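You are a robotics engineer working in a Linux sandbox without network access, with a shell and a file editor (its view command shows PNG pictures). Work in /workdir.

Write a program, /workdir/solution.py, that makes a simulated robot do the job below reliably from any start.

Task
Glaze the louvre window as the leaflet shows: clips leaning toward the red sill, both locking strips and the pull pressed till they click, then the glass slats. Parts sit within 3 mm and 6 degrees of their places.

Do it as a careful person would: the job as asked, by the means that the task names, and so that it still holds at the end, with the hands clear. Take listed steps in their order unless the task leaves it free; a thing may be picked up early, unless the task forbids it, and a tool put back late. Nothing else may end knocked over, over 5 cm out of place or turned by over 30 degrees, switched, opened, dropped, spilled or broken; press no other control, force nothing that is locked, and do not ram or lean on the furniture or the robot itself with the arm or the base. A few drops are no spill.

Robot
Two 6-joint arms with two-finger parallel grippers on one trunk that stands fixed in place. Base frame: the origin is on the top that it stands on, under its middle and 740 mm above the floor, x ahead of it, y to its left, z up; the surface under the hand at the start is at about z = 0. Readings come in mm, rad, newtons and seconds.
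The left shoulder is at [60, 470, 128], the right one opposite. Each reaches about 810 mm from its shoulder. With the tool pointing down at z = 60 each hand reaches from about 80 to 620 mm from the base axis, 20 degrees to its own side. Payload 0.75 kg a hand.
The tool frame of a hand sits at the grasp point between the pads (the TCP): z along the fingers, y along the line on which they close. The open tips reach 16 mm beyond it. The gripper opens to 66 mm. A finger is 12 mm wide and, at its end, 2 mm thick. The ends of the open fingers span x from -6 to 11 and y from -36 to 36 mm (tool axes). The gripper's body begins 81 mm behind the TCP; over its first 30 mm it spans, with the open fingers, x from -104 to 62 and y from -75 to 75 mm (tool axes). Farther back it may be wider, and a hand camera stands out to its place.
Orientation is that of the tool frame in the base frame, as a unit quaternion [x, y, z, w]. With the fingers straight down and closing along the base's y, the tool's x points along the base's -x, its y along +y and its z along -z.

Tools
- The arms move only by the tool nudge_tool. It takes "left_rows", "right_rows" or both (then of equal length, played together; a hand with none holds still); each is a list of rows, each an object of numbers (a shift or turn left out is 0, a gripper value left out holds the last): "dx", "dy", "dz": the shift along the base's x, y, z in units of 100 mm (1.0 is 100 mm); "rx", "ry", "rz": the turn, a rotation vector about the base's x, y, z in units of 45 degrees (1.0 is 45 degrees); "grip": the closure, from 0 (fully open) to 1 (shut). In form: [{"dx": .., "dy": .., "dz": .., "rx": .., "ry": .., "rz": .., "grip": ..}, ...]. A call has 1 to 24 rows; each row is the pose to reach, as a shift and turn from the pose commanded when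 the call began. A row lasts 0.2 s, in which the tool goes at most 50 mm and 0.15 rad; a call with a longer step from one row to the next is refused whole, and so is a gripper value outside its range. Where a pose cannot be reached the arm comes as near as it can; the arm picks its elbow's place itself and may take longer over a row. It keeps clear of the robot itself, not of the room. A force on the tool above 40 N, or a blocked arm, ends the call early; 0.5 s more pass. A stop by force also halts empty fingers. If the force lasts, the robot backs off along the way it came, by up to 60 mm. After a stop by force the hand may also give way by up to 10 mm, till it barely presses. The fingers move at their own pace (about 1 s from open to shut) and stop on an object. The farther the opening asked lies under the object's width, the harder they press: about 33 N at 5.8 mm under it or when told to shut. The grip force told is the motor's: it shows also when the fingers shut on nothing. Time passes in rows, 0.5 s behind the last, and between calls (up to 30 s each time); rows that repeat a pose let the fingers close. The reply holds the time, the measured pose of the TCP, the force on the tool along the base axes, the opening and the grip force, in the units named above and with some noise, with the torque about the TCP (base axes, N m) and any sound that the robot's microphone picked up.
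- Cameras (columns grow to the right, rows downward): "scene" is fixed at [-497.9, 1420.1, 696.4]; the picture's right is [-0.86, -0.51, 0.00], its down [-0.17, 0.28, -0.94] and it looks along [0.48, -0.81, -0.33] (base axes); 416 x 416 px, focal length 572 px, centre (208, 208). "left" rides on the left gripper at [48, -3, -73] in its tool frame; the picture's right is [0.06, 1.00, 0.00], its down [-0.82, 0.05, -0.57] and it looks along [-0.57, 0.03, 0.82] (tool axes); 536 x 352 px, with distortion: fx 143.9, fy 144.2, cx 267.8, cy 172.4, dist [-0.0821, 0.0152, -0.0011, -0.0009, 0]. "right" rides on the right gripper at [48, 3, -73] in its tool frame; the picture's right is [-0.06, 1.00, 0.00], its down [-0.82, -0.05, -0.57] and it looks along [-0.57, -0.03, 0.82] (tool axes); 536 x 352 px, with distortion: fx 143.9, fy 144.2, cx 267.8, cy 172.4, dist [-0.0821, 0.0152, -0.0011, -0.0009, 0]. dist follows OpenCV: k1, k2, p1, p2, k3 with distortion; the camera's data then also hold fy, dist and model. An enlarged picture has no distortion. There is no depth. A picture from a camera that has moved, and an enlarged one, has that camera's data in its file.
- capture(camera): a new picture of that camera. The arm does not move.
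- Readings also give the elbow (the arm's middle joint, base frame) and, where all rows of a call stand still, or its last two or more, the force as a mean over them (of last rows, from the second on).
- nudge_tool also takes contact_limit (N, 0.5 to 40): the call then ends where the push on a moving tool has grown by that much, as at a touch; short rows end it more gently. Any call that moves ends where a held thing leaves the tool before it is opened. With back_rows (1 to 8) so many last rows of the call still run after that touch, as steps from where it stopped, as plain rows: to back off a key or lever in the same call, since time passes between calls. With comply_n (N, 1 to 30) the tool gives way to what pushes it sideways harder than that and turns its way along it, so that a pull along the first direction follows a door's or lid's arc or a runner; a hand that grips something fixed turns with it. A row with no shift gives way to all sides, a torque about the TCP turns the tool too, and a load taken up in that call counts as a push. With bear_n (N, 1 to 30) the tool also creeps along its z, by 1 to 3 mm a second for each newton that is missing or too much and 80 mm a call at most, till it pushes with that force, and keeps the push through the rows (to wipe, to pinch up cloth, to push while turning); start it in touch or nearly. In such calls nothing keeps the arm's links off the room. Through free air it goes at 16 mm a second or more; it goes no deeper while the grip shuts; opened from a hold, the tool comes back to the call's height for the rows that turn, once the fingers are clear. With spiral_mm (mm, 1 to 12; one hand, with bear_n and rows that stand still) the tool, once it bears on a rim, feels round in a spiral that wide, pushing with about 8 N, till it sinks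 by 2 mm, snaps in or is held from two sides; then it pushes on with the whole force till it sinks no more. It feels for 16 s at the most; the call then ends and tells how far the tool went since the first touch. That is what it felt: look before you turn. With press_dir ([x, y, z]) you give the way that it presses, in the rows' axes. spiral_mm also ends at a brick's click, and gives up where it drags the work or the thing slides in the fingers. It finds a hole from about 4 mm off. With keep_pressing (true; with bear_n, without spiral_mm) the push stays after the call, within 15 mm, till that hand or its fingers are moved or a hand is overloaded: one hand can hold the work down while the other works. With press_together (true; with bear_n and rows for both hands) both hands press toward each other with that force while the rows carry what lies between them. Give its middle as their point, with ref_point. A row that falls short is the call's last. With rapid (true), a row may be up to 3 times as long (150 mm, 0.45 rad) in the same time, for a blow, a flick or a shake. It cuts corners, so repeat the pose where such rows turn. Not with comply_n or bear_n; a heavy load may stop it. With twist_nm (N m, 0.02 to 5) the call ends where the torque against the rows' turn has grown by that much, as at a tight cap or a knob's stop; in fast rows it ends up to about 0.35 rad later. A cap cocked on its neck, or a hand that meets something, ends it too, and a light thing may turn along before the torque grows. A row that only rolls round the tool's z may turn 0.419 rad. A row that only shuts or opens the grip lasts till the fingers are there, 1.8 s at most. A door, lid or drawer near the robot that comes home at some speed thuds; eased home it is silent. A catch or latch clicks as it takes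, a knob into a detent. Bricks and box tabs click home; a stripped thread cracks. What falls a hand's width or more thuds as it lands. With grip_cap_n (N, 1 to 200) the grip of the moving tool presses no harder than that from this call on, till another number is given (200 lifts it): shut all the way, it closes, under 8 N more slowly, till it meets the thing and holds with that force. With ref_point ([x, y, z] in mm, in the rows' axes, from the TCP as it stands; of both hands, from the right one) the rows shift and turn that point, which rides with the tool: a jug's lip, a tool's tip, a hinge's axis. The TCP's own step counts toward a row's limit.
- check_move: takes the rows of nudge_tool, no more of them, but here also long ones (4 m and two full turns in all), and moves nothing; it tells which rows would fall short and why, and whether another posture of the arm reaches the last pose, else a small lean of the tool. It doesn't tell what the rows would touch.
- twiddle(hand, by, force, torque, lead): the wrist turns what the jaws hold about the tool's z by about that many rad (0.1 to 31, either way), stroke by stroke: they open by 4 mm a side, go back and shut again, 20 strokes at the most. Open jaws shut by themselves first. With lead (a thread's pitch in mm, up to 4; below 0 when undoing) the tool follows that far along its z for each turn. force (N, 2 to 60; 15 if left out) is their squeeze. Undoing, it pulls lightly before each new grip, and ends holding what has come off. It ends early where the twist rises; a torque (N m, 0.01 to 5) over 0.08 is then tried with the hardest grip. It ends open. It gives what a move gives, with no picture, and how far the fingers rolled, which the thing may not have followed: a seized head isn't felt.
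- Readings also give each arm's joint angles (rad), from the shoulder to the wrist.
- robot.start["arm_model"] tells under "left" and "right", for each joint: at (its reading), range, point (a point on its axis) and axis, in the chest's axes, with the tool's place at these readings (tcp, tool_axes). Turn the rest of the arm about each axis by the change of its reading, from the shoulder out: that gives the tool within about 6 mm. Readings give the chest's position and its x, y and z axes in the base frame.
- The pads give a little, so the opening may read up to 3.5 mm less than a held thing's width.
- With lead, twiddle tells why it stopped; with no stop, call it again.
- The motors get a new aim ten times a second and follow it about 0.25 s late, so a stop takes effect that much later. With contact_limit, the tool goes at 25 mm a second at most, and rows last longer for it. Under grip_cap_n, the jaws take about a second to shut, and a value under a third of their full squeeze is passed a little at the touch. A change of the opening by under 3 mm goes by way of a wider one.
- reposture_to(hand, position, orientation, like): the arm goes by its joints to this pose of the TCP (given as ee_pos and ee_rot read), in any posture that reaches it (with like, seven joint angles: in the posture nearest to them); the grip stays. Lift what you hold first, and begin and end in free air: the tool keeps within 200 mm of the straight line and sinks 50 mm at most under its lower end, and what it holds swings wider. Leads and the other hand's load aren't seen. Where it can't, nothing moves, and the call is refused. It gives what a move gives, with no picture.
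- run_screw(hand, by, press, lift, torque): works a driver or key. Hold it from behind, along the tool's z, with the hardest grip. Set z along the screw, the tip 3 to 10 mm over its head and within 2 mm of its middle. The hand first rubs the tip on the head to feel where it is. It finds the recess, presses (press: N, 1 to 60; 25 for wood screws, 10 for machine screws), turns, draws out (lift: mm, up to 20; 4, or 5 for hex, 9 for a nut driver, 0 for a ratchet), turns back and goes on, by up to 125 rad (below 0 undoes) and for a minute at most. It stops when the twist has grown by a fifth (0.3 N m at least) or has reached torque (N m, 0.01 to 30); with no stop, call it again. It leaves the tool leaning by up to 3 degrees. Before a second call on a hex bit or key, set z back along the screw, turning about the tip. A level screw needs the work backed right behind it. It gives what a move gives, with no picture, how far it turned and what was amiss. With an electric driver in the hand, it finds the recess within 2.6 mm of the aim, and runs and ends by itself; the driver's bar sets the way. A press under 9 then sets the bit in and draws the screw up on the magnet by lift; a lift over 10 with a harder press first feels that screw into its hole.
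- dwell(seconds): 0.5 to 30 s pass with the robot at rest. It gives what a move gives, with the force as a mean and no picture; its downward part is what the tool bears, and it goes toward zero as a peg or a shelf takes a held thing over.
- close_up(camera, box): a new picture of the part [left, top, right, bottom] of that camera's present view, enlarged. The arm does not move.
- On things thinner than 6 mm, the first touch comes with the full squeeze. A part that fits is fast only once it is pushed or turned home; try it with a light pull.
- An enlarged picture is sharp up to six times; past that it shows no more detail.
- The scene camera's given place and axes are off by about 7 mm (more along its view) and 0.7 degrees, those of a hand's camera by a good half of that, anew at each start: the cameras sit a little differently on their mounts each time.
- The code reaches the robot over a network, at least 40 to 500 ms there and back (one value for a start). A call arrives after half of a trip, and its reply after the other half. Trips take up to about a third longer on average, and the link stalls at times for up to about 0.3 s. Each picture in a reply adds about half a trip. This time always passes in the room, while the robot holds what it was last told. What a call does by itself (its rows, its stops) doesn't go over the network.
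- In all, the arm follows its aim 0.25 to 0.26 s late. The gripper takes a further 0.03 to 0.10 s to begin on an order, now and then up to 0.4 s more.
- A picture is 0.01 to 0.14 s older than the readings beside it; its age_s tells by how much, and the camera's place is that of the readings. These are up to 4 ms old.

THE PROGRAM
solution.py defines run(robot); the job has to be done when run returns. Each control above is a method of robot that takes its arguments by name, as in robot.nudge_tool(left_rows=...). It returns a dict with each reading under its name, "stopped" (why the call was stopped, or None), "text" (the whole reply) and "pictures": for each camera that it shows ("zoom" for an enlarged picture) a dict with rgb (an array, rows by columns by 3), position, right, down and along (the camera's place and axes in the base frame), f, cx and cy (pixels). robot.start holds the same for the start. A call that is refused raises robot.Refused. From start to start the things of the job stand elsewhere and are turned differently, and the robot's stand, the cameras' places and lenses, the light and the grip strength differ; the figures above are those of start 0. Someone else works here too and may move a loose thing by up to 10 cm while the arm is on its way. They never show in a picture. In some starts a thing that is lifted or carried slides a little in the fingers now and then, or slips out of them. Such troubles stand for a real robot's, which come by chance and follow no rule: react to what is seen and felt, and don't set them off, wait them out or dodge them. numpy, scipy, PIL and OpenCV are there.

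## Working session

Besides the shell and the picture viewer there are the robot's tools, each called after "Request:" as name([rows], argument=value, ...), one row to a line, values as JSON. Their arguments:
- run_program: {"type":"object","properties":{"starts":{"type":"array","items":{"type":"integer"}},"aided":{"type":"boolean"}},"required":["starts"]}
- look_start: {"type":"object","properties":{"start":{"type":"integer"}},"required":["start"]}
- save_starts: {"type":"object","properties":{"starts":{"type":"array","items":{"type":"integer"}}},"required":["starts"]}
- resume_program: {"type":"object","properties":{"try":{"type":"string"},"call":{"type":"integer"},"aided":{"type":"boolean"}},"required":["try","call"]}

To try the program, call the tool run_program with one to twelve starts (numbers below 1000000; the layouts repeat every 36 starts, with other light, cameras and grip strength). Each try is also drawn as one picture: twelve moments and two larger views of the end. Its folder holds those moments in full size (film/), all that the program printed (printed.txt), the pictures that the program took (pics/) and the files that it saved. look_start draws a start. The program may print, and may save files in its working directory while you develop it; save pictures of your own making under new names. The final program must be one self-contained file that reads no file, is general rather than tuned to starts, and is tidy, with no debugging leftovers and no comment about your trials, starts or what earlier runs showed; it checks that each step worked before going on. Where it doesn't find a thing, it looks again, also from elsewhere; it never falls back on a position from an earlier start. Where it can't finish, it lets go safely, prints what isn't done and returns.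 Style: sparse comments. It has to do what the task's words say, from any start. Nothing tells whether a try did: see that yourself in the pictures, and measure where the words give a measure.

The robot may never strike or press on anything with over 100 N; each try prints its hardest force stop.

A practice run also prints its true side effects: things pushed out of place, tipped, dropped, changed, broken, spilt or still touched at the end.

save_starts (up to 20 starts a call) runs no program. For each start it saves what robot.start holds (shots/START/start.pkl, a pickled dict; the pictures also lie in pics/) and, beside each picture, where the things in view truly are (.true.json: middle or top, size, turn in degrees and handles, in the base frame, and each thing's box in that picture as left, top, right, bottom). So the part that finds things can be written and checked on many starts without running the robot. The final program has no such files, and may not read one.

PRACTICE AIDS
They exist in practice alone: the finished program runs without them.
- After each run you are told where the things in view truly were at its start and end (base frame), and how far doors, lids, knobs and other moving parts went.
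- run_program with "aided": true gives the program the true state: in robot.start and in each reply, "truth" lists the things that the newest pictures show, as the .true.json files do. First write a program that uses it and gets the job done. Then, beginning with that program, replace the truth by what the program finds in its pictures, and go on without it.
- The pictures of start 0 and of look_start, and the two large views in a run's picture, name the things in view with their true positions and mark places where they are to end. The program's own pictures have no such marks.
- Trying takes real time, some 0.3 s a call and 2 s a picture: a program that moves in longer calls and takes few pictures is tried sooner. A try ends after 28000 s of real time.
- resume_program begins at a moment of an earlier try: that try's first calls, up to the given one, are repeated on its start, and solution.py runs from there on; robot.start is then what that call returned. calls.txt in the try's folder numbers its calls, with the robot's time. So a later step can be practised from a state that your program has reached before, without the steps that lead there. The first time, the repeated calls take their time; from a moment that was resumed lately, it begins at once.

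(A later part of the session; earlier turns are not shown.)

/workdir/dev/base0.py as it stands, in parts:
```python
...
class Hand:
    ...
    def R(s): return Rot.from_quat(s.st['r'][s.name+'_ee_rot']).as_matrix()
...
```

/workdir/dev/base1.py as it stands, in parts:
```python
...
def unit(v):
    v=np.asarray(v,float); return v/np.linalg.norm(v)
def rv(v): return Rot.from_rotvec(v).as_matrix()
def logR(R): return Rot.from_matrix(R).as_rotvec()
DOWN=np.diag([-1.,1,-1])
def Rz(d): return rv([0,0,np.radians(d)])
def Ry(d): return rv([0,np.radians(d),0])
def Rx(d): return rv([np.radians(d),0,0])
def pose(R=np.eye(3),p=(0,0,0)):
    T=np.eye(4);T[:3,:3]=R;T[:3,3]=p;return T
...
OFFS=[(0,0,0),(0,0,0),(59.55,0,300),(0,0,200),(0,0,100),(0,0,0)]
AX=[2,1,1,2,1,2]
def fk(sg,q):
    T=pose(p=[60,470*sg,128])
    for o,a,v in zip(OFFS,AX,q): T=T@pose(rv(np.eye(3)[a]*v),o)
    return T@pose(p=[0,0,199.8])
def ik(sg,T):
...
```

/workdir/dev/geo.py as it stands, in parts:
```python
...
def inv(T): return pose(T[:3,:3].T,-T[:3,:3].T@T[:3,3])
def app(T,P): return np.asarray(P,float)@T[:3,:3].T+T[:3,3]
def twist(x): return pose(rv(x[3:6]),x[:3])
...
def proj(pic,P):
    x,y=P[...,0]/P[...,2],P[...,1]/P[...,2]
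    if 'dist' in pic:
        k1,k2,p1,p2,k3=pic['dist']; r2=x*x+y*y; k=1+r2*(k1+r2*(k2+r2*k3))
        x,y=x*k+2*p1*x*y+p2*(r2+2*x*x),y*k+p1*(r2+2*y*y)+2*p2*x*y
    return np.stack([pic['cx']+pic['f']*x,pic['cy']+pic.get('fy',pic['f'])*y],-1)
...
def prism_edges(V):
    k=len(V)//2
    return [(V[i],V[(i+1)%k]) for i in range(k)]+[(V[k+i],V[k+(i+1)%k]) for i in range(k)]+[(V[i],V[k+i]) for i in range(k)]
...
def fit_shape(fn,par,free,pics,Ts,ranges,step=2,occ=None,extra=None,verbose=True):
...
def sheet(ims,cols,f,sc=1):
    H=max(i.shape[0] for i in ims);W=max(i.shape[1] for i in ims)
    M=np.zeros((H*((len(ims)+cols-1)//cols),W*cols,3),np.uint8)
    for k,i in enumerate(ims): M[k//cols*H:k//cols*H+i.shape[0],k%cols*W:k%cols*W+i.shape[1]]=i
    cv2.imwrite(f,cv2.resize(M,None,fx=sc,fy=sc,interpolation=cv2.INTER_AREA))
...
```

```bash
cd /workdir/dev; cat > t8.py <<'E'
from fing import *
from base1 import fk,ik,OFFS,AX,logR
D=pickle.load(open('cal2.pkl','rb')); meta=D.pop()
def Q(n,r):
    sg=1 if n=='left' else -1
    return np.array(r[n+'_joint angles'])[[0,1,3,4,5,6]]*[-sg,1,1,-sg,1,-sg]
def links(sg,q):
    T=pose(p=[60,470*sg,128]);o=[]
    for of,a,v in zip(OFFS,AX,q): T=T@pose(rv(np.eye(3)[a]*v),of);o.append(T)
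    return o
MASS=[(1,.79,(20,0,210)),(2,.32,(0,0,105)),(3,.41,(0,0,255-200)),(4,.12,(0,0,45)),(5,.75,(-12,0,110))]
def tau(sg,q):
    L=links(sg,q);t=np.zeros(6)
    for k,m,c in MASS:
        p=app(L[k],c)
        for j in range(k+1): t[j]+=np.cross(p-L[j][:3,3],[0,0,-9.81e-3*m])@L[j][:3,AX[j]]
    return t
if __name__=='__main__':
 for terms in (['off'],['off','grav'],['off','grav','sign'],['off','grav','dir'],['off','grav','base'],['off','grav','sin'],['off','grav','sign','dir','base','sin']):
  print(terms)
  for g in range(6):
    obs=[d for d in D if d[0]==g and d[7]<.25]; n=obs[0][1]; sg=1 if n=='left' else -1
    fr,M=meta[g//2]; W=pose(Rz(fr['yaw']),fr['centre'][:2]+[0])
    qs=[Q(n,o[3]) for o in obs]; ts=[tau(sg,q) for q in qs]
    er=[np.tanh((q-ik(sg,o[2])-[0,.003*t[1],.0035*t[2],0,0,0])/.003) for q,o,t in zip(qs,obs,ts)]
    def res(x,full=False):
        r=[]
        for o,q,t,e in zip(obs,qs,ts,er):
            dq=x[:6].copy()
            if 'grav' in terms: dq+=x[6:12]*t
            if 'sign' in terms: dq+=x[12:18]*np.tanh(t/.05)
            if 'dir' in terms: dq+=x[18:24]*e
            if 'sin' in terms: dq+=x[39:45]*np.sin(q)+x[45:51]*np.cos(q)
            T=fk(sg,q+dq*1e-3)@M[n]@twist(x[24:30]*[1,1,1,1e-3,1e-3,1e-3])
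            if 'base' in terms: T=twist(x[33:39]*[1,1,1,1e-3,1e-3,1e-3])@T
            E=inv(T)@W@twist([x[30],x[31],0,0,0,x[32]*1e-3])@inv(o[5]); e6=np.r_[E[:3,3],logR(E[:3,:3])]
            C=np.linalg.inv(o[6])*.3+np.diag([.2**2]*3+[.001**2]*3)
            r.append(np.r_[app(E,[0,0,120])-[0,0,120],np.degrees(e6[3:])] if full else np.linalg.solve(np.linalg.cholesky(C),e6))
        if full: return np.array(r)
        return np.r_[np.concatenate(r),x/np.r_[[40]*6,[1,10,10,30,30,50],[10]*12,[1]*3,[8]*3,.5,.5,8,[5]*3,[20]*3,[20]*12]]
    s=least_squares(res,np.zeros(51),loss='soft_l1'); x=s.x; R=res(x,True)
    np.set_printoptions(precision=1)
    print('  ',g,'cost %.0f'%s.cost,'mm',np.sqrt((R[:,:3]**2).sum(1).mean()).round(2),'deg',np.sqrt((R[:,3:]**2).sum(1).mean()).round(2),'off',x[:6],'grav',x[7:12],'mnt',x[24:30],*[x[a:b] for k,a,b in (('sign',12,18),('dir',18,24),('base',33,39)) if k in terms and len(terms)<4])
E
export OMP_NUM_THREADS=1; time python3 t8.py
```

```text
['off']
   0 cost 86 mm 1.12 deg 0.31 off [-10.6   1.9  -7.6  41.9  34.3  38. ] grav [ 0. -0. -0. -0. -0.] mnt [ 0.3 -0.2 -0.1  1.8 -4.6 -2.7]
   1 cost 57 mm 1.25 deg 0.28 off [ 20.1   8.4  -7.2 -57.5   8.1  55.7] grav [-0. -0.  0. -0. -0.] mnt [-0.5  0.5 -1.8  1.9 -0.   3.3]
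   2 cost 56 mm 0.99 deg 0.22 off [ 13.5   2.8  -3.8  -4.5  25.5 -34.3] grav [-0.  0. -0. -0. -0.] mnt [-0.6 -0.5  0.2  1.5  2.2  2.3]
   3 cost 71 mm 1.25 deg 0.22 off [ 17.1  10.9  -4.3 -69.6  11.7  70.9] grav [-0.  0. -0. -0. -0.] mnt [  0.5  -0.9  -0.5  -7.  -10.8  -5.4]
   4 cost 88 mm 1.16 deg 0.33 off [ 29.4   0.1   5.  -38.7  24.6  -7.9] grav [-0.  0.  0. -0.  0.] mnt [-0.2 -0.7 -0.4 -0.7  1.   1.2]
   5 cost 120 mm 2.64 deg 0.6 off [-10.4   1.   -1.8   8.6  26.2 -13.7] grav [-0.  0. -0. -0. -0.] mnt [ -2.7   2.6 -10.6   2.8   0.8   3.4]
['off', 'grav']
   0 cost 80 mm 1.1 deg 0.3 off [-10.7   1.4  -3.5  42.2  34.2  37.9] grav [ 0.1 -1.4  3.6  9.5  7.8] mnt [ 0.3 -0.4  0.3  1.5 -4.5 -2.7]
   1 cost 55 mm 1.27 deg 0.28 off [ 20.   10.4  -8.1 -57.4   7.9  55.5] grav [-0.1  0.1 -3.  -1.9 24.2] mnt [-0.5  0.7 -2.2  2.1  0.   3.5]
   2 cost 53 mm 1.01 deg 0.22 off [ 12.7   6.3  -4.4  -4.1  25.8 -34.2] grav [ -0.3  -0.3  -2.8   0.9 -13.6] mnt [-0.6 -0.4  0.2  2.   2.4  2.4]
   3 cost 66 mm 1.2 deg 0.2 off [ 16.6   8.4  -8.3 -69.5  11.9  70.3] grav [ 0.1  1.5  3.3 -5.5  3.2] mnt [  0.5  -0.8  -0.5  -6.7 -10.1  -5.3]
   4 cost 71 mm 1.15 deg 0.29 off [ 28.5   6.3  37.6 -38.   21.   -8.2] grav [-0.8 -7.9 -7.7 -1.7 -5.7] mnt [-0.4  0.  -1.4  0.1  1.3  1.9]
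   5 cost 118 mm 2.64 deg 0.59 off [-10.8  -2.3  -8.9   8.7  26.4 -13.9] grav [ 0.2  2.2  2.6 -1.8 -1.1] mnt [ -2.8   2.5 -10.3   2.7   1.    3.6]
['off', 'grav', 'sign']
   0 cost 80 mm 1.1 deg 0.3 off [-10.7   1.3  -3.5  42.2  34.3  37.9] grav [ 0.1 -1.3  4.5  9.7  0.6] mnt [ 0.3 -0.4  0.3  1.5 -4.5 -2.6] [-0.   0.1 -0.2 -0.2 -0.1  0.5]
   1 cost 53 mm 1.24 deg 0.28 off [ 20.2  10.3  -9.2 -57.6   8.   55.7] grav [-0.1  0.4  1.2  2.4 21.8] mnt [-0.5  0.7 -2.2  2.4  0.1  3.6] [-0.   0.6 -0.6 -1.3 -1.1  0.1]
   2 cost 53 mm 1.02 deg 0.22 off [ 12.7   5.8  -4.8  -4.1  25.7 -34.3] grav [-0.3 -0.1 -2.5  2.4 -8.7] mnt [-0.6 -0.4  0.2  2.1  2.4  2.4] [-0.   0.4 -0.3 -0.1 -0.5 -0.4]
   3 cost 66 mm 1.19 deg 0.2 off [ 16.7   7.9  -7.9 -69.6  11.8  70.5] grav [ 0.1  1.6  2.4 -6.2 -5.5] mnt [  0.5  -0.8  -0.5  -6.8 -10.   -5.2] [ 0.   0.5 -0.5  0.3  0.2  0.5]
   4 cost 71 mm 1.15 deg 0.29 off [ 28.5   5.8  35.9 -38.   21.   -8.3] grav [-0.8 -7.9 -7.9 -0.8  1.8] mnt [-0.4  0.  -1.4  0.1  1.3  1.9] [-0.   0.4  1.7  0.1 -0.2 -0.5]
   5 cost 117 mm 2.61 deg 0.6 off [-10.9  -2.6  -6.8   8.9  27.4 -14.3] grav [ 0.2  1.9  2.   1.3 -3.5] mnt [ -2.8   2.4 -10.1   2.5   1.    3.5] [ 0.  -0.2 -0.4  0.3 -2.3  0.1]
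['off', 'grav', 'dir']
   0 cost 76 mm 1.08 deg 0.29 off [-10.4   2.    2.7  41.9  34.3  38.3] grav [-0.1 -2.9  2.6 11.8  7.4] mnt [ 0.3 -0.5  0.4  1.2 -4.7 -2.6] [-0.1 -0.4  0.3  0.4 -0.2  0.5]
   1 cost 53 mm 1.25 deg 0.28 off [ 20.   11.6 -10.2 -57.2   7.9  54.7] grav [-0.2  0.5 -2.9 -0.8  7.3] mnt [-0.6  0.7 -2.2  2.1 -0.   3.5] [-0.1 -0.2  0.1 -0.2 -0.4 -1.1]
   2 cost 51 mm 1.03 deg 0.22 off [ 12.7   5.   -3.4  -3.9  26.3 -33.7] grav [ -0.1  -0.7  -3.2   3.9 -22.1] mnt [-0.6 -0.4  0.3  2.   2.4  2.6] [-0.   0.4 -0.3  0.1 -0.7  0.8]
   3 cost 60 mm 1.09 deg 0.21 off [ 17.1   3.8  -5.9 -70.3  13.   70.3] grav [ 0.8  0.7  1.2 -5.7  8.3] mnt [  0.5  -0.9  -0.3  -6.6 -10.3  -5.3] [-0.4  0.8 -0.2  0.6  0.6 -0.5]
   4 cost 61 mm 1.09 deg 0.27 off [ 28.2   5.4  30.3 -37.6  21.5  -8.4] grav [-0.6 -6.3 -4.6 -3.1 -5.4] mnt [-0.4 -0.1 -1.2  0.1  1.2  2. ] [ 0.2  0.1 -0.9 -1.4  0.7 -0.3]
   5 cost 114 mm 2.65 deg 0.59 off [-10.5  -3.5  -7.5   8.9  28.6 -15. ] grav [ 0.3  1.3  6.6  0.1 14.4] mnt [-2.6  2.1 -9.6  2.9  1.   3.4] [-1.1 -0.  -0.3 -1.4  0.6 -1.1]
['off', 'grav', 'base']
   0 cost 41 mm 0.94 deg 0.25 off [-10.2 -10.5  -8.8  45.3  35.1  38.5] grav [ 0.   0.  -3.7  2.1 20. ] mnt [ 0.2 -0.  -0.4  1.7 -4.1 -1.9] [ 0.6  0.1 -3.7  7.5 10.9 -7.2]
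   1 cost 43 mm 1.09 deg 0.24 off [ 15.5  15.  -17.4 -55.2   6.8  55.6] grav [ 0.1  3.   3.9  0.3 19.4] mnt [-0.5 -0.  -0.9  1.9  0.1  3.5] [-0.7  2.4  2.9  4.6 -7.2  0.7]
   2 cost 49 mm 1.03 deg 0.22 off [ 11.7   0.3  -6.7  -5.   26.7 -34. ] grav [ -0.1   0.4  -5.   -1.  -10.7] mnt [-0.6 -0.2 -0.4  1.6  2.3  2.5] [ 0.7  0.4 -2.7  4.3  1.1 -2.1]
   3 cost 54 mm 1.19 deg 0.2 off [ 14.9   1.1  -4.3 -68.   11.8  71.1] grav [ 0.2  1.   1.9 -5.  -0. ] mnt [ 0.4 -0.8 -0.6 -6.3 -9.9 -4.8] [ 0.4  2.4 -2.7 -5.4 -0.2 10.1]
   4 cost 40 mm 0.92 deg 0.24 off [ 21.8   9.1  23.8 -41.5  19.1  -7.6] grav [-0.4 -3.8 -1.4 -1.6  7.1] mnt [-0.2 -0.3 -1.   0.1  0.2  0.6] [  2.7   3.2   1.   -0.9  -8.2 -11.6]
   5 cost 112 mm 2.48 deg 0.56 off [-10.7  15.5 -14.1   5.6  23.8 -16.7] grav [ 0.2  3.4 11.9  0.5 -3.8] mnt [-2.7  1.6 -8.8  2.8  1.1  3.4] [ 0.2  2.  10.  15.3 -2.2  0.8]
['off', 'grav', 'sin']
   0 cost 72 mm 1.06 deg 0.28 off [-15.7 -12.7   2.5  45.7  43.7  38.7] grav [  0.2  -0.3   3.9   8.7 -15. ] mnt [ 0.3 -0.6  0.6  1.1 -4.4 -2.5]
   1 cost 48 mm 1.16 deg 0.27 off [ 17.5  -7.1   6.9 -50.9  16.1  56.5] grav [ 5.3 -6.   6.1  7.7 31.3] mnt [-0.5  0.5 -1.8  1.8  0.1  3.4]
   2 cost 46 mm 0.94 deg 0.21 off [  5.2 -10.8  -2.6   2.8  23.1 -35.2] grav [ 0.4  0.1 -6.8 -4.4 10.2] mnt [-0.6 -0.8  0.6  2.   2.   2.1]
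   3 cost 61 mm 1.2 deg 0.18 off [ 14.5   5.   -8.3 -72.7  11.8  71.1] grav [-0.1  0.6  1.7 -7.7 -2.9] mnt [ 0.6 -1.1 -0.1 -6.3 -9.7 -5.5]
   4 cost 66 mm 1.12 deg 0.28 off [ 23.4  19.5  27.7 -31.5  17.3  -8. ] grav [ -1.5  -7.3   5.1   0.4 -27.8] mnt [-0.4  0.2 -1.4 -0.1  1.4  2.1]
   5 cost 115 mm 2.62 deg 0.58 off [ 10.   -1.3 -13.4   0.8  25.7 -14.2] grav [ 0.9  0.9  2.1 -4.5 14.7] mnt [ -2.7   2.3 -10.    3.3   1.2   3.7]
['off', 'grav', 'sign', 'dir', 'base', 'sin']
   0 cost 34 mm 0.93 deg 0.25 off [ -1.4 -12.9  -7.6  46.   35.4  38.8] grav [  1.3  -0.9 -16.9   3.9   6.9] mnt [ 0.2 -0.3 -0.1  1.9 -4.1 -1.9]
   1 cost 29 mm 0.95 deg 0.23 off [ 10.    5.1  -1.3 -57.5   6.2  55. ] grav [ 3.6 -1.6  5.5  9.7  2.2] mnt [-0.6 -0.3 -0.5  2.6 -0.1  3.7]
   2 cost 41 mm 0.92 deg 0.2 off [  5.8 -14.   -2.5  10.   19.8 -34. ] grav [ -0.3   0.5 -17.7  -1.1  -5.1] mnt [-0.6 -0.9  0.3  2.3  2.2  2.5]
   3 cost 43 mm 1.08 deg 0.19 off [ 20.5  -3.1   0.9 -73.1  14.9  72. ] grav [ 0.3 -0.9  3.8 -8.6 -4.9] mnt [ 0.6 -1.1 -0.1 -6.2 -9.6 -5.2]
   4 cost 28 mm 0.79 deg 0.2 off [ 18.7  21.    5.2 -41.5  17.1  -8.1] grav [-0.9 -2.4 -0.  11.5 -5.6] mnt [-0.3  0.  -1.2 -0.3  0.9  1.4]
   5 cost 102 mm 2.53 deg 0.58 off [ -0.4  14.1 -15.7  -5.    5.  -17. ] grav [ 0.3  1.5 10.   6.4  9.5] mnt [-2.6  1.2 -8.2  3.4  1.4  3.7]
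real	2m36.499s
user	2m36.389s
sys	0m0.068s
```

```bash
cd /workdir/dev; cat > t9.py <<'E'
from t8 import *
from scipy.optimize import minimize
log=pickle.load(open('../runs/006_start0/log.pkl','rb'))
off=np.array([20.1,8.4,-7.2,-57.5,8.1,55.7])*1e-3; M=meta[0][1]['right']@twist([-.5,.5,-1.8,.0019,0,.0033])
def clip(p):
    C=pose(Rx(p['phi'])); W,T,g,L=p['W'],p['T']/2,p['g']/2,p['L']
    pcs=[box((0,p['tw']),(-T,T),(0,L),C),box((0,W),(-T,-g),(0,L),C),box((0,W),(g,T),(0,L),C),box((0,W),(-T,T),(0,p['tb']),C)]
    for s in (-1,1):
        F=C@pose(Rx(-s*p['fa']),[0,s*g,L]); pcs.append(box((p['fx'],W),sorted((0,s*p['ft'])),(0,p['fl']),F))
    F=C@pose(Ry(-p['wa']),[p['tw'],0,L]); pcs.append(box((-p['wt'],0),(-p['wy'],p['wy']),(0,p['wl']),F))
    y,z0,z1=p['y'],p['z0'],p['z1'];a,b=-p['nl'],-p['nl']-p['ht'];hw,nw,c=p['hw']/2,p['nw']/2,p['c']
    pcs+=[box((a,p['nx']),(y-nw,y+nw),(p['nz'],z1)),box((b,a),(y-hw,y+hw),(z0+p['ch'],z1)),box((b+c,a-c),(y-hw+c,y+hw-c),(z0,z0+p['ch']),top=((b,a),(y-hw,y+hw)))]
    return pcs,[e for V in pcs for e in prism_edges(V)],[]
par=dict(phi=30,W=15,T=12,g=6.5,L=66,tw=3,tb=3,fa=15,ft=2.5,fl=7,fx=2.5,wa=15,wt=2,wy=5,wl=7,y=-3,z0=-4,z1=18,nl=6.5,ht=7.5,hw=13.5,nw=5.5,c=1,ch=2,nx=2,nz=-2)
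if __name__=='__main__':
    pics=[l[2] for l in log[:9]]
    for p in pics: p['cx']-=.5;p['cy']-=.5
    cams=[fk(-1,Q('right',l[1])+off)@M for l in log[:9]]
    # corners of the upper wall's face, clicked: bottom/back, bottom/open, top/open
    clicks={7:[(811-536,728-704),(868-536,733-704),(830-536,1001-704)],6:[(390,850-704),(394,906-704),(166,953-704)],2:[(1191-1072,148),(1189-1072,91),(1454-1072,143)],0:[(168,238),(134,198),(357,19)],3:[(191,413-352),(252,379-352),(341,595-352)],4:[(851-536,434-352),(905-536,465-352),(787-536,635-352)],5:[(1449-1072,530-352),(1450-1072,567-352),(1232-1072,606-352)],1:[(703-536,236),(668-536,208),(874-536,38)]}
    X=[]
    for j in range(3):
        A=[];b=[]
        for i,c in clicks.items():
            d=unit(cams[i][:3,:3]@ray(pics[i],c[j])[0]);m=np.eye(3)-np.outer(d,d);A.append(m);b.append(m@cams[i][:3,3])
        X.append(np.linalg.lstsq(np.vstack(A),np.concatenate(b),rcond=None)[0])
    X=np.array(X);print(X,np.linalg.norm(np.diff(X,axis=0),axis=1))
    Cc=pose(Rx(30)); P3=app(Cc,[[0,6,0],[15,6,0],[15,7.4,72.3]])
    R,_=Rot.align_vectors(X-X.mean(0),P3-P3.mean(0));Wd=pose(R.as_matrix(),X.mean(0)-R.apply(P3.mean(0)))
    Ts=[inv(c)@Wd for c in cams]
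    for i,c in clicks.items():
        s=least_squares(lambda x:np.r_[(proj(pics[i],app(Ts[i]@twist(x),P3))-c).ravel(),x[3:]*200,x[:3]*.3],np.zeros(6));Ts[i]=Ts[i]@twist(s.x)
    idx=list(clicks);pics=[pics[i] for i in idx];Ts=[Ts[i] for i in idx]
    par,Ts,ims=fit_shape(clip,par,lambda r:['y','z0','z1','nl','ht','hw','T','L','W'] if r>4 else [k for k in par if k!='phi'],pics,Ts,[10,8,6,4,3,2,2],step=1.2)
    print({k:round(float(v),2) for k,v in par.items()}); V=np.concatenate(clip(par)[0]);print(V.min(0),V.max(0),np.ptp(V,axis=0))
    for i,T in zip(idx,Ts): E=cams[i]@T; print(app(E,(V.min(0)+V.max(0))/2),np.degrees(np.arccos(E[2,2])),np.linalg.norm(T[:3,3]))
    out=[]
    for im,p,T in zip(ims,pics,Ts):
        u=proj(p,app(T,V))*2;c=((u.min(0)+u.max(0))/2).astype(int);out.append(cv2.getRectSubPix(im,(600,560),tuple(map(float,c))))
    sheet([out[i] for i in (0,1,2,4,5,6)],3,'../v/a.png');pickle.dump((par,Ts,idx),open('clip.pkl','wb'))
E
export OMP_NUM_THREADS=1; time python3 t9.py
```

```text
[[ 507.07 -374.96   20.07]
 [ 501.94 -361.01   19.25]
 [ 570.22 -336.89   11.84]] [14.89 72.8 ]
10 med 0.276 3819
8 med 0.173 3881
6 med 0.147 3957
4 med 0.123 4018
3 med 0.111 4115
2 med 0.098 4090
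2 med 0.093 4062
{'phi': 30.0, 'W': 15.02, 'T': 13.92, 'g': 5.77, 'L': 64.12, 'tw': 2.36, 'tb': 4.19, 'fa': 20.93, 'ft': 1.57, 'fl': 7.98, 'fx': 1.71, 'wa': 0.79, 'wt': 2.32, 'wy': 6.92, 'wl': 6.85, 'y': -7.96, 'z0': -3.97, 'z1': 17.94, 'nl': 5.71, 'ht': 8.1, 'hw': 13.94, 'nw': 6.2, 'c': 1.23, 'ch': 1.36, 'nx': 1.82, 'nz': -3.17}
[-13.81 -41.74  -3.97] [15.02  6.03 65.1 ] [28.83 47.77 69.07]
[ 540.81 -363.12    9.7 ] 65.84911088522486 151.61837367542407
[ 539.94 -363.99   12.15] 65.77872800444456 130.53545933719494
[ 538.61 -361.66   11.64] 65.95283284556567 134.32416268078492
[ 540.85 -363.33   12.31] 65.47579907677328 139.41208441425076
[ 538.05 -361.91   12.22] 65.83834228917176 123.46938776167474
[ 538.4  -364.48   11.84] 65.94597034205421 123.61624480741527
[ 540.24 -365.25   11.29] 65.79150522112731 131.6077899552336
[ 539.92 -360.44   11.23] 65.623348478766 154.53841579970683
real	0m9.423s
user	0m9.140s
sys	0m0.168s
```

View /workdir/v/a.png

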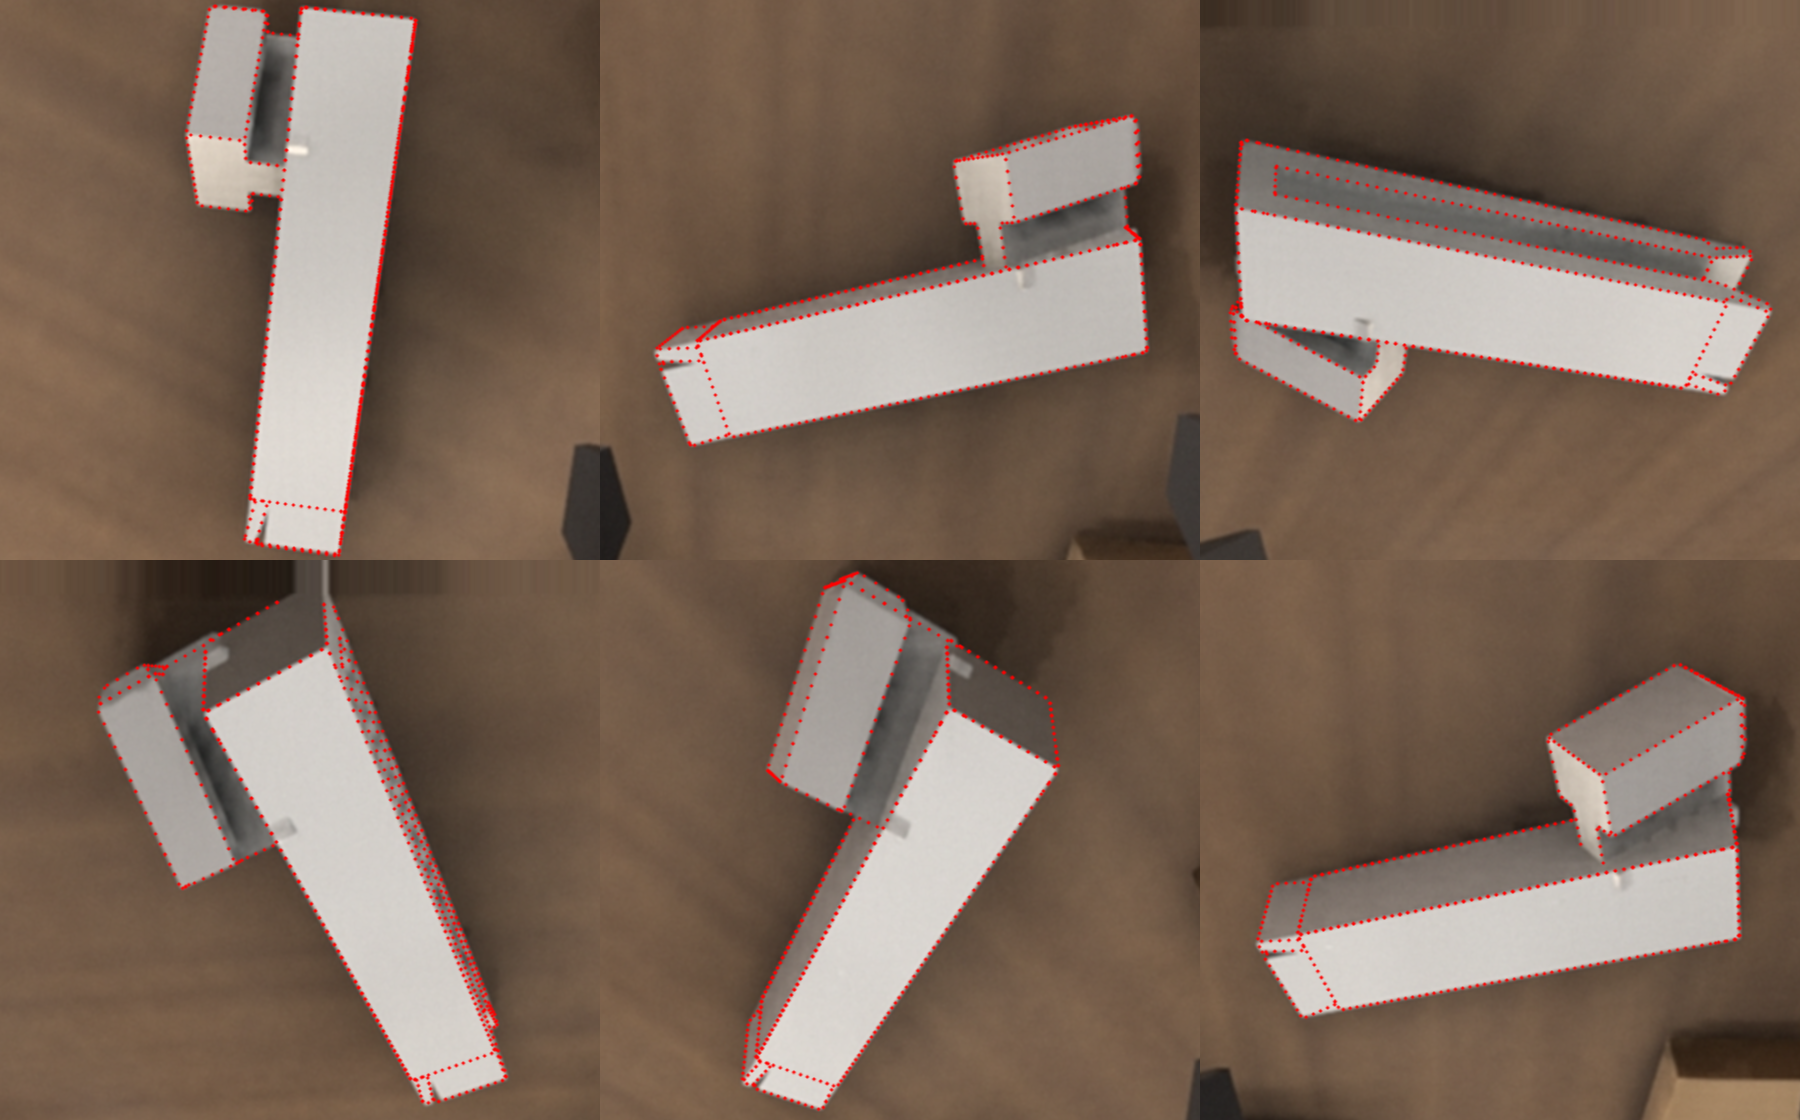

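```bash
cd /workdir
cd dev; cat > lay.py <<'E'
import json,numpy as np
from geo import *
def things(s):
    T={}
    for c in ['scene','left','right']:
        for t in json.load(open(f'/workdir/shots/{s}/pics/000_{c}.true.json'))['things']: T[(t['name'],tuple(t['centre']))]=t
    return list(T.values())
E
cat > t10.py <<'E'
from lay import *
from base1 import ik,DOWN
def ok(T):
    return ''.join(n for n,sg in (('L',1),('R',-1)) if any(ik(sg,T@pose(Rz(f))) is not None for f in (0,180)))
def rng(fn,vals):
    o={a:[v for v in vals if a in ok(fn(v))] for a in 'LR'}
    return ' '.join('%s%d:%d'%(a,v[0],v[-1]) for a,v in o.items() if v) or 'NONE'
XG=Rz(90)@DOWN
for s in range(36):
    th=things(s); f=[t for t in th if 'frame' in t['name']][0]; W=pose(Rz(f['yaw']),f['centre'][:2]+[0])
    A=range(-45,46,5)
    sl=[rng(lambda b:W@pose(Rx(-b)@XG,[sx*112,y+8-25,22+43+15])@pose(p=[0,0,-12]),A) for sx in (-1,1) for y in (-54,96)]
    sla=[rng(lambda g:W@pose(Rx(30),[0,y+8,22])@pose(Ry(g)@DOWN,[0,0,94+60]),A) for y in (-54,96)]
    print(s,f['yaw'],'| clips',' , '.join(sl),'| slat',' , '.join(sla))
E
python3 t10.py
```

```text
0 -96.0 | clips L-45:45 , L-45:5 , L-45:-30 R-45:45 , R-45:15 | slat L-45:35 R-15:45 , L-45:10 R-5:45
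1 -89.0 | clips L-45:45 , L-45:45 , L-45:45 R-45:45 , L-45:20 R-45:-5 | slat L-45:45 R15:45 , L-45:45 R20:45
2 179.0 | clips L-45:35 , L-45:-10 R5:45 , L-45:45 R20:45 , L-45:25 R-25:45 | slat L-45:45 , L-45:45
3 -95.0 | clips L-45:45 , L-45:25 , L-45:20 R-45:25 , L-45:-20 R-45:-20 | slat L-45:45 R15:45 , L-45:45 R25:45
4 -180.0 | clips L-45:45 , L-45:-5 , L-45:45 , L-45:40 R10:45 | slat L-45:45 , L-45:45
5 87.0 | clips L0:45 R30:45 , L-45:45 R-10:45 , L-40:45 , L-45:45 | slat L30:45 , L-15:45
6 180.0 | clips L-45:45 , L-45:10 R45:45 , L-45:45 , L-45:45 R10:45 | slat L-45:45 , L-45:45
7 -95.0 | clips L-45:45 , L-45:5 , L-45:-30 R-45:45 , R-45:20 | slat L-45:35 R-15:45 , L-45:10 R-5:45
8 -91.0 | clips L-45:45 , L-45:40 , L-45:35 R-45:45 , L-45:-15 R-45:-5 | slat L-45:45 R5:45 , L-45:45 R15:45
9 -178.0 | clips L-45:45 R45:45 , L-45:10 R5:45 , L-45:45 R20:45 , L-45:30 R-25:45 | slat L-45:45 , L-45:45
10 179.0 | clips L-45:-10 R35:45 , R-5:45 , L-45:35 R-5:45 , L-45:-10 R-45:45 | slat L-45:45 , L-15:45 R20:45
11 -89.0 | clips L-45:30 R-45:10 , L-45:-15 R-45:-30 , R-45:45 , R-45:25 | slat L-45:-5 R-45:45 , L-45:-20 R-35:45
12 0.0 | clips L-25:45 R-45:15 , L-45:45 R-45:-25 , L10:45 R-45:-20 , L-35:45 | slat R-45:45 , L-45:5 R-45:0
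13 -87.0 | clips L-45:45 , L-45:45 , L-45:30 R-45:35 , L-45:-15 R-45:-10 | slat L-45:45 R0:45 , L-45:45 R15:45
14 -176.0 | clips L-45:10 , L-45:-30 R35:45 , L-45:45 R20:45 , L-45:10 R-20:45 | slat L-45:45 , L-40:45
15 -90.0 | clips L-45:45 , L-45:45 , L-45:45 R-45:45 , L-45:10 R-45:0 | slat L-45:45 R10:45 , L-45:45 R15:45
16 -87.0 | clips L-45:45 , L-45:35 , L-45:10 R-45:35 , L-45:-30 R-45:-15 | slat L-45:40 R0:45 , L-45:35 R15:45
17 -87.0 | clips L-45:45 , L-45:45 , L-45:40 R-45:40 , L-45:-10 R-45:-10 | slat L-45:45 R5:45 , L-45:45 R15:45
18 5.0 | clips L-40:45 R-45:10 , L-45:45 R-45:-30 , L-25:45 R-45:-20 , L-45:45 | slat L-45:-25 R-45:45 , L-45:40 R-45:-10
19 -88.0 | clips L-45:45 , L-45:45 , L-45:45 R-45:10 , L-45:20 R-45:-30 | slat L-45:45 R20:45 , L-45:45 R35:45
20 -89.0 | clips L-45:45 , L-45:30 , L-45:5 R-45:25 , L-45:-30 R-45:-15 | slat L-45:45 R5:45 , L-45:35 R20:45
21 -89.0 | clips L-45:45 , L-45:35 , L-45:10 R-45:40 , L-45:-30 R-45:-10 | slat L-45:45 R0:45 , L-45:35 R15:45
22 -178.0 | clips L-45:35 , L-45:-10 R40:45 , L-45:45 R35:45 , L-45:30 R-5:45 | slat L-45:45 , L-45:45
23 -175.0 | clips L-45:45 , L-45:20 R20:45 , L-45:45 R30:45 , L-45:40 R-10:45 | slat L-45:45 , L-45:45
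24 -86.0 | clips L-45:45 , L-45:45 , L-45:45 R-45:20 , L-45:5 R-45:-25 | slat L-45:45 R15:45 , L-45:45 R30:45
25 -87.0 | clips L-45:45 , L-45:45 , L-45:45 R-45:35 , L-45:20 R-45:-10 | slat L-45:45 R15:45 , L-45:45 R20:45
26 170.0 | clips L-45:25 , L-45:-20 R20:45 , L-45:45 R35:45 , L-45:35 R-5:45 | slat L-45:45 , L-45:45
27 -92.0 | clips L-45:45 , L-45:35 , L-45:25 R-45:45 , L-45:-20 R-45:0 | slat L-45:45 R5:45 , L-45:45 R15:45
28 1.0 | clips L-30:45 R-45:10 , L-45:45 R-45:-30 , L5:45 R-45:-25 , L-40:45 | slat R-45:45 , L-45:10 R-45:-10
29 -96.0 | clips L-45:45 , L-45:30 , L-45:25 R-45:45 , L-45:-20 R-45:-10 | slat L-45:45 R10:45 , L-45:45 R20:45
30 -85.0 | clips L-45:45 , L-45:45 , L-45:45 R-45:45 , L-45:5 R-45:-5 | slat L-45:40 R0:45 , L-45:45 R15:45
31 -90.0 | clips L-45:45 , L-45:40 , L-45:25 R-45:45 , L-45:-20 R-45:-10 | slat L-45:45 R5:45 , L-45:45 R15:45
32 -95.0 | clips L-45:45 , L-45:40 , L-45:45 R-45:15 , L-45:0 R-45:-25 | slat L-45:45 R25:45 , L-45:45 R35:45
33 -90.0 | clips L-45:45 , L-45:10 , L-45:-40 R-45:45 , R-45:5 | slat L-45:30 R-20:45 , L-45:10 R0:45
34 -86.0 | clips L-45:45 , L-45:45 , L-45:45 R-45:45 , L-45:-10 R-45:-10 | slat L-45:40 R0:45 , L-45:45 R15:45
35 -83.0 | clips L-45:45 R-45:-30 , L-45:20 , R-45:45 , R-45:5 | slat L-45:15 R-35:45 , L-45:5 R-10:45
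```

```bash
cd /workdir; ls; ls dev runs; wc -l dev/*.py
```

```text
dev
mont.py
pics
runs
shots
solution.py
start0
summ.py
v
dev:
base0.py
base1.py
cal.pkl
cal2.pkl
clip.pkl
f6.pkl
fing.py
geo.py
lay.py
t1.py
t10.py
t2.py
t3.py
t4.py
t5.py
t6.py
t7.py
t8.py
t9.py

runs:
002_start1
004_start0
005_start0
006_start0
007_start0
008_start0
008_start18
008_start9
009_start0
   46 dev/base0.py
   57 dev/base1.py
   59 dev/fing.py
  112 dev/geo.py
    7 dev/lay.py
   14 dev/t1.py
   14 dev/t10.py
   39 dev/t2.py
   25 dev/t3.py
   15 dev/t4.py
   37 dev/t5.py
   23 dev/t6.py
   41 dev/t7.py
   43 dev/t8.py
   40 dev/t9.py
  572 total
```

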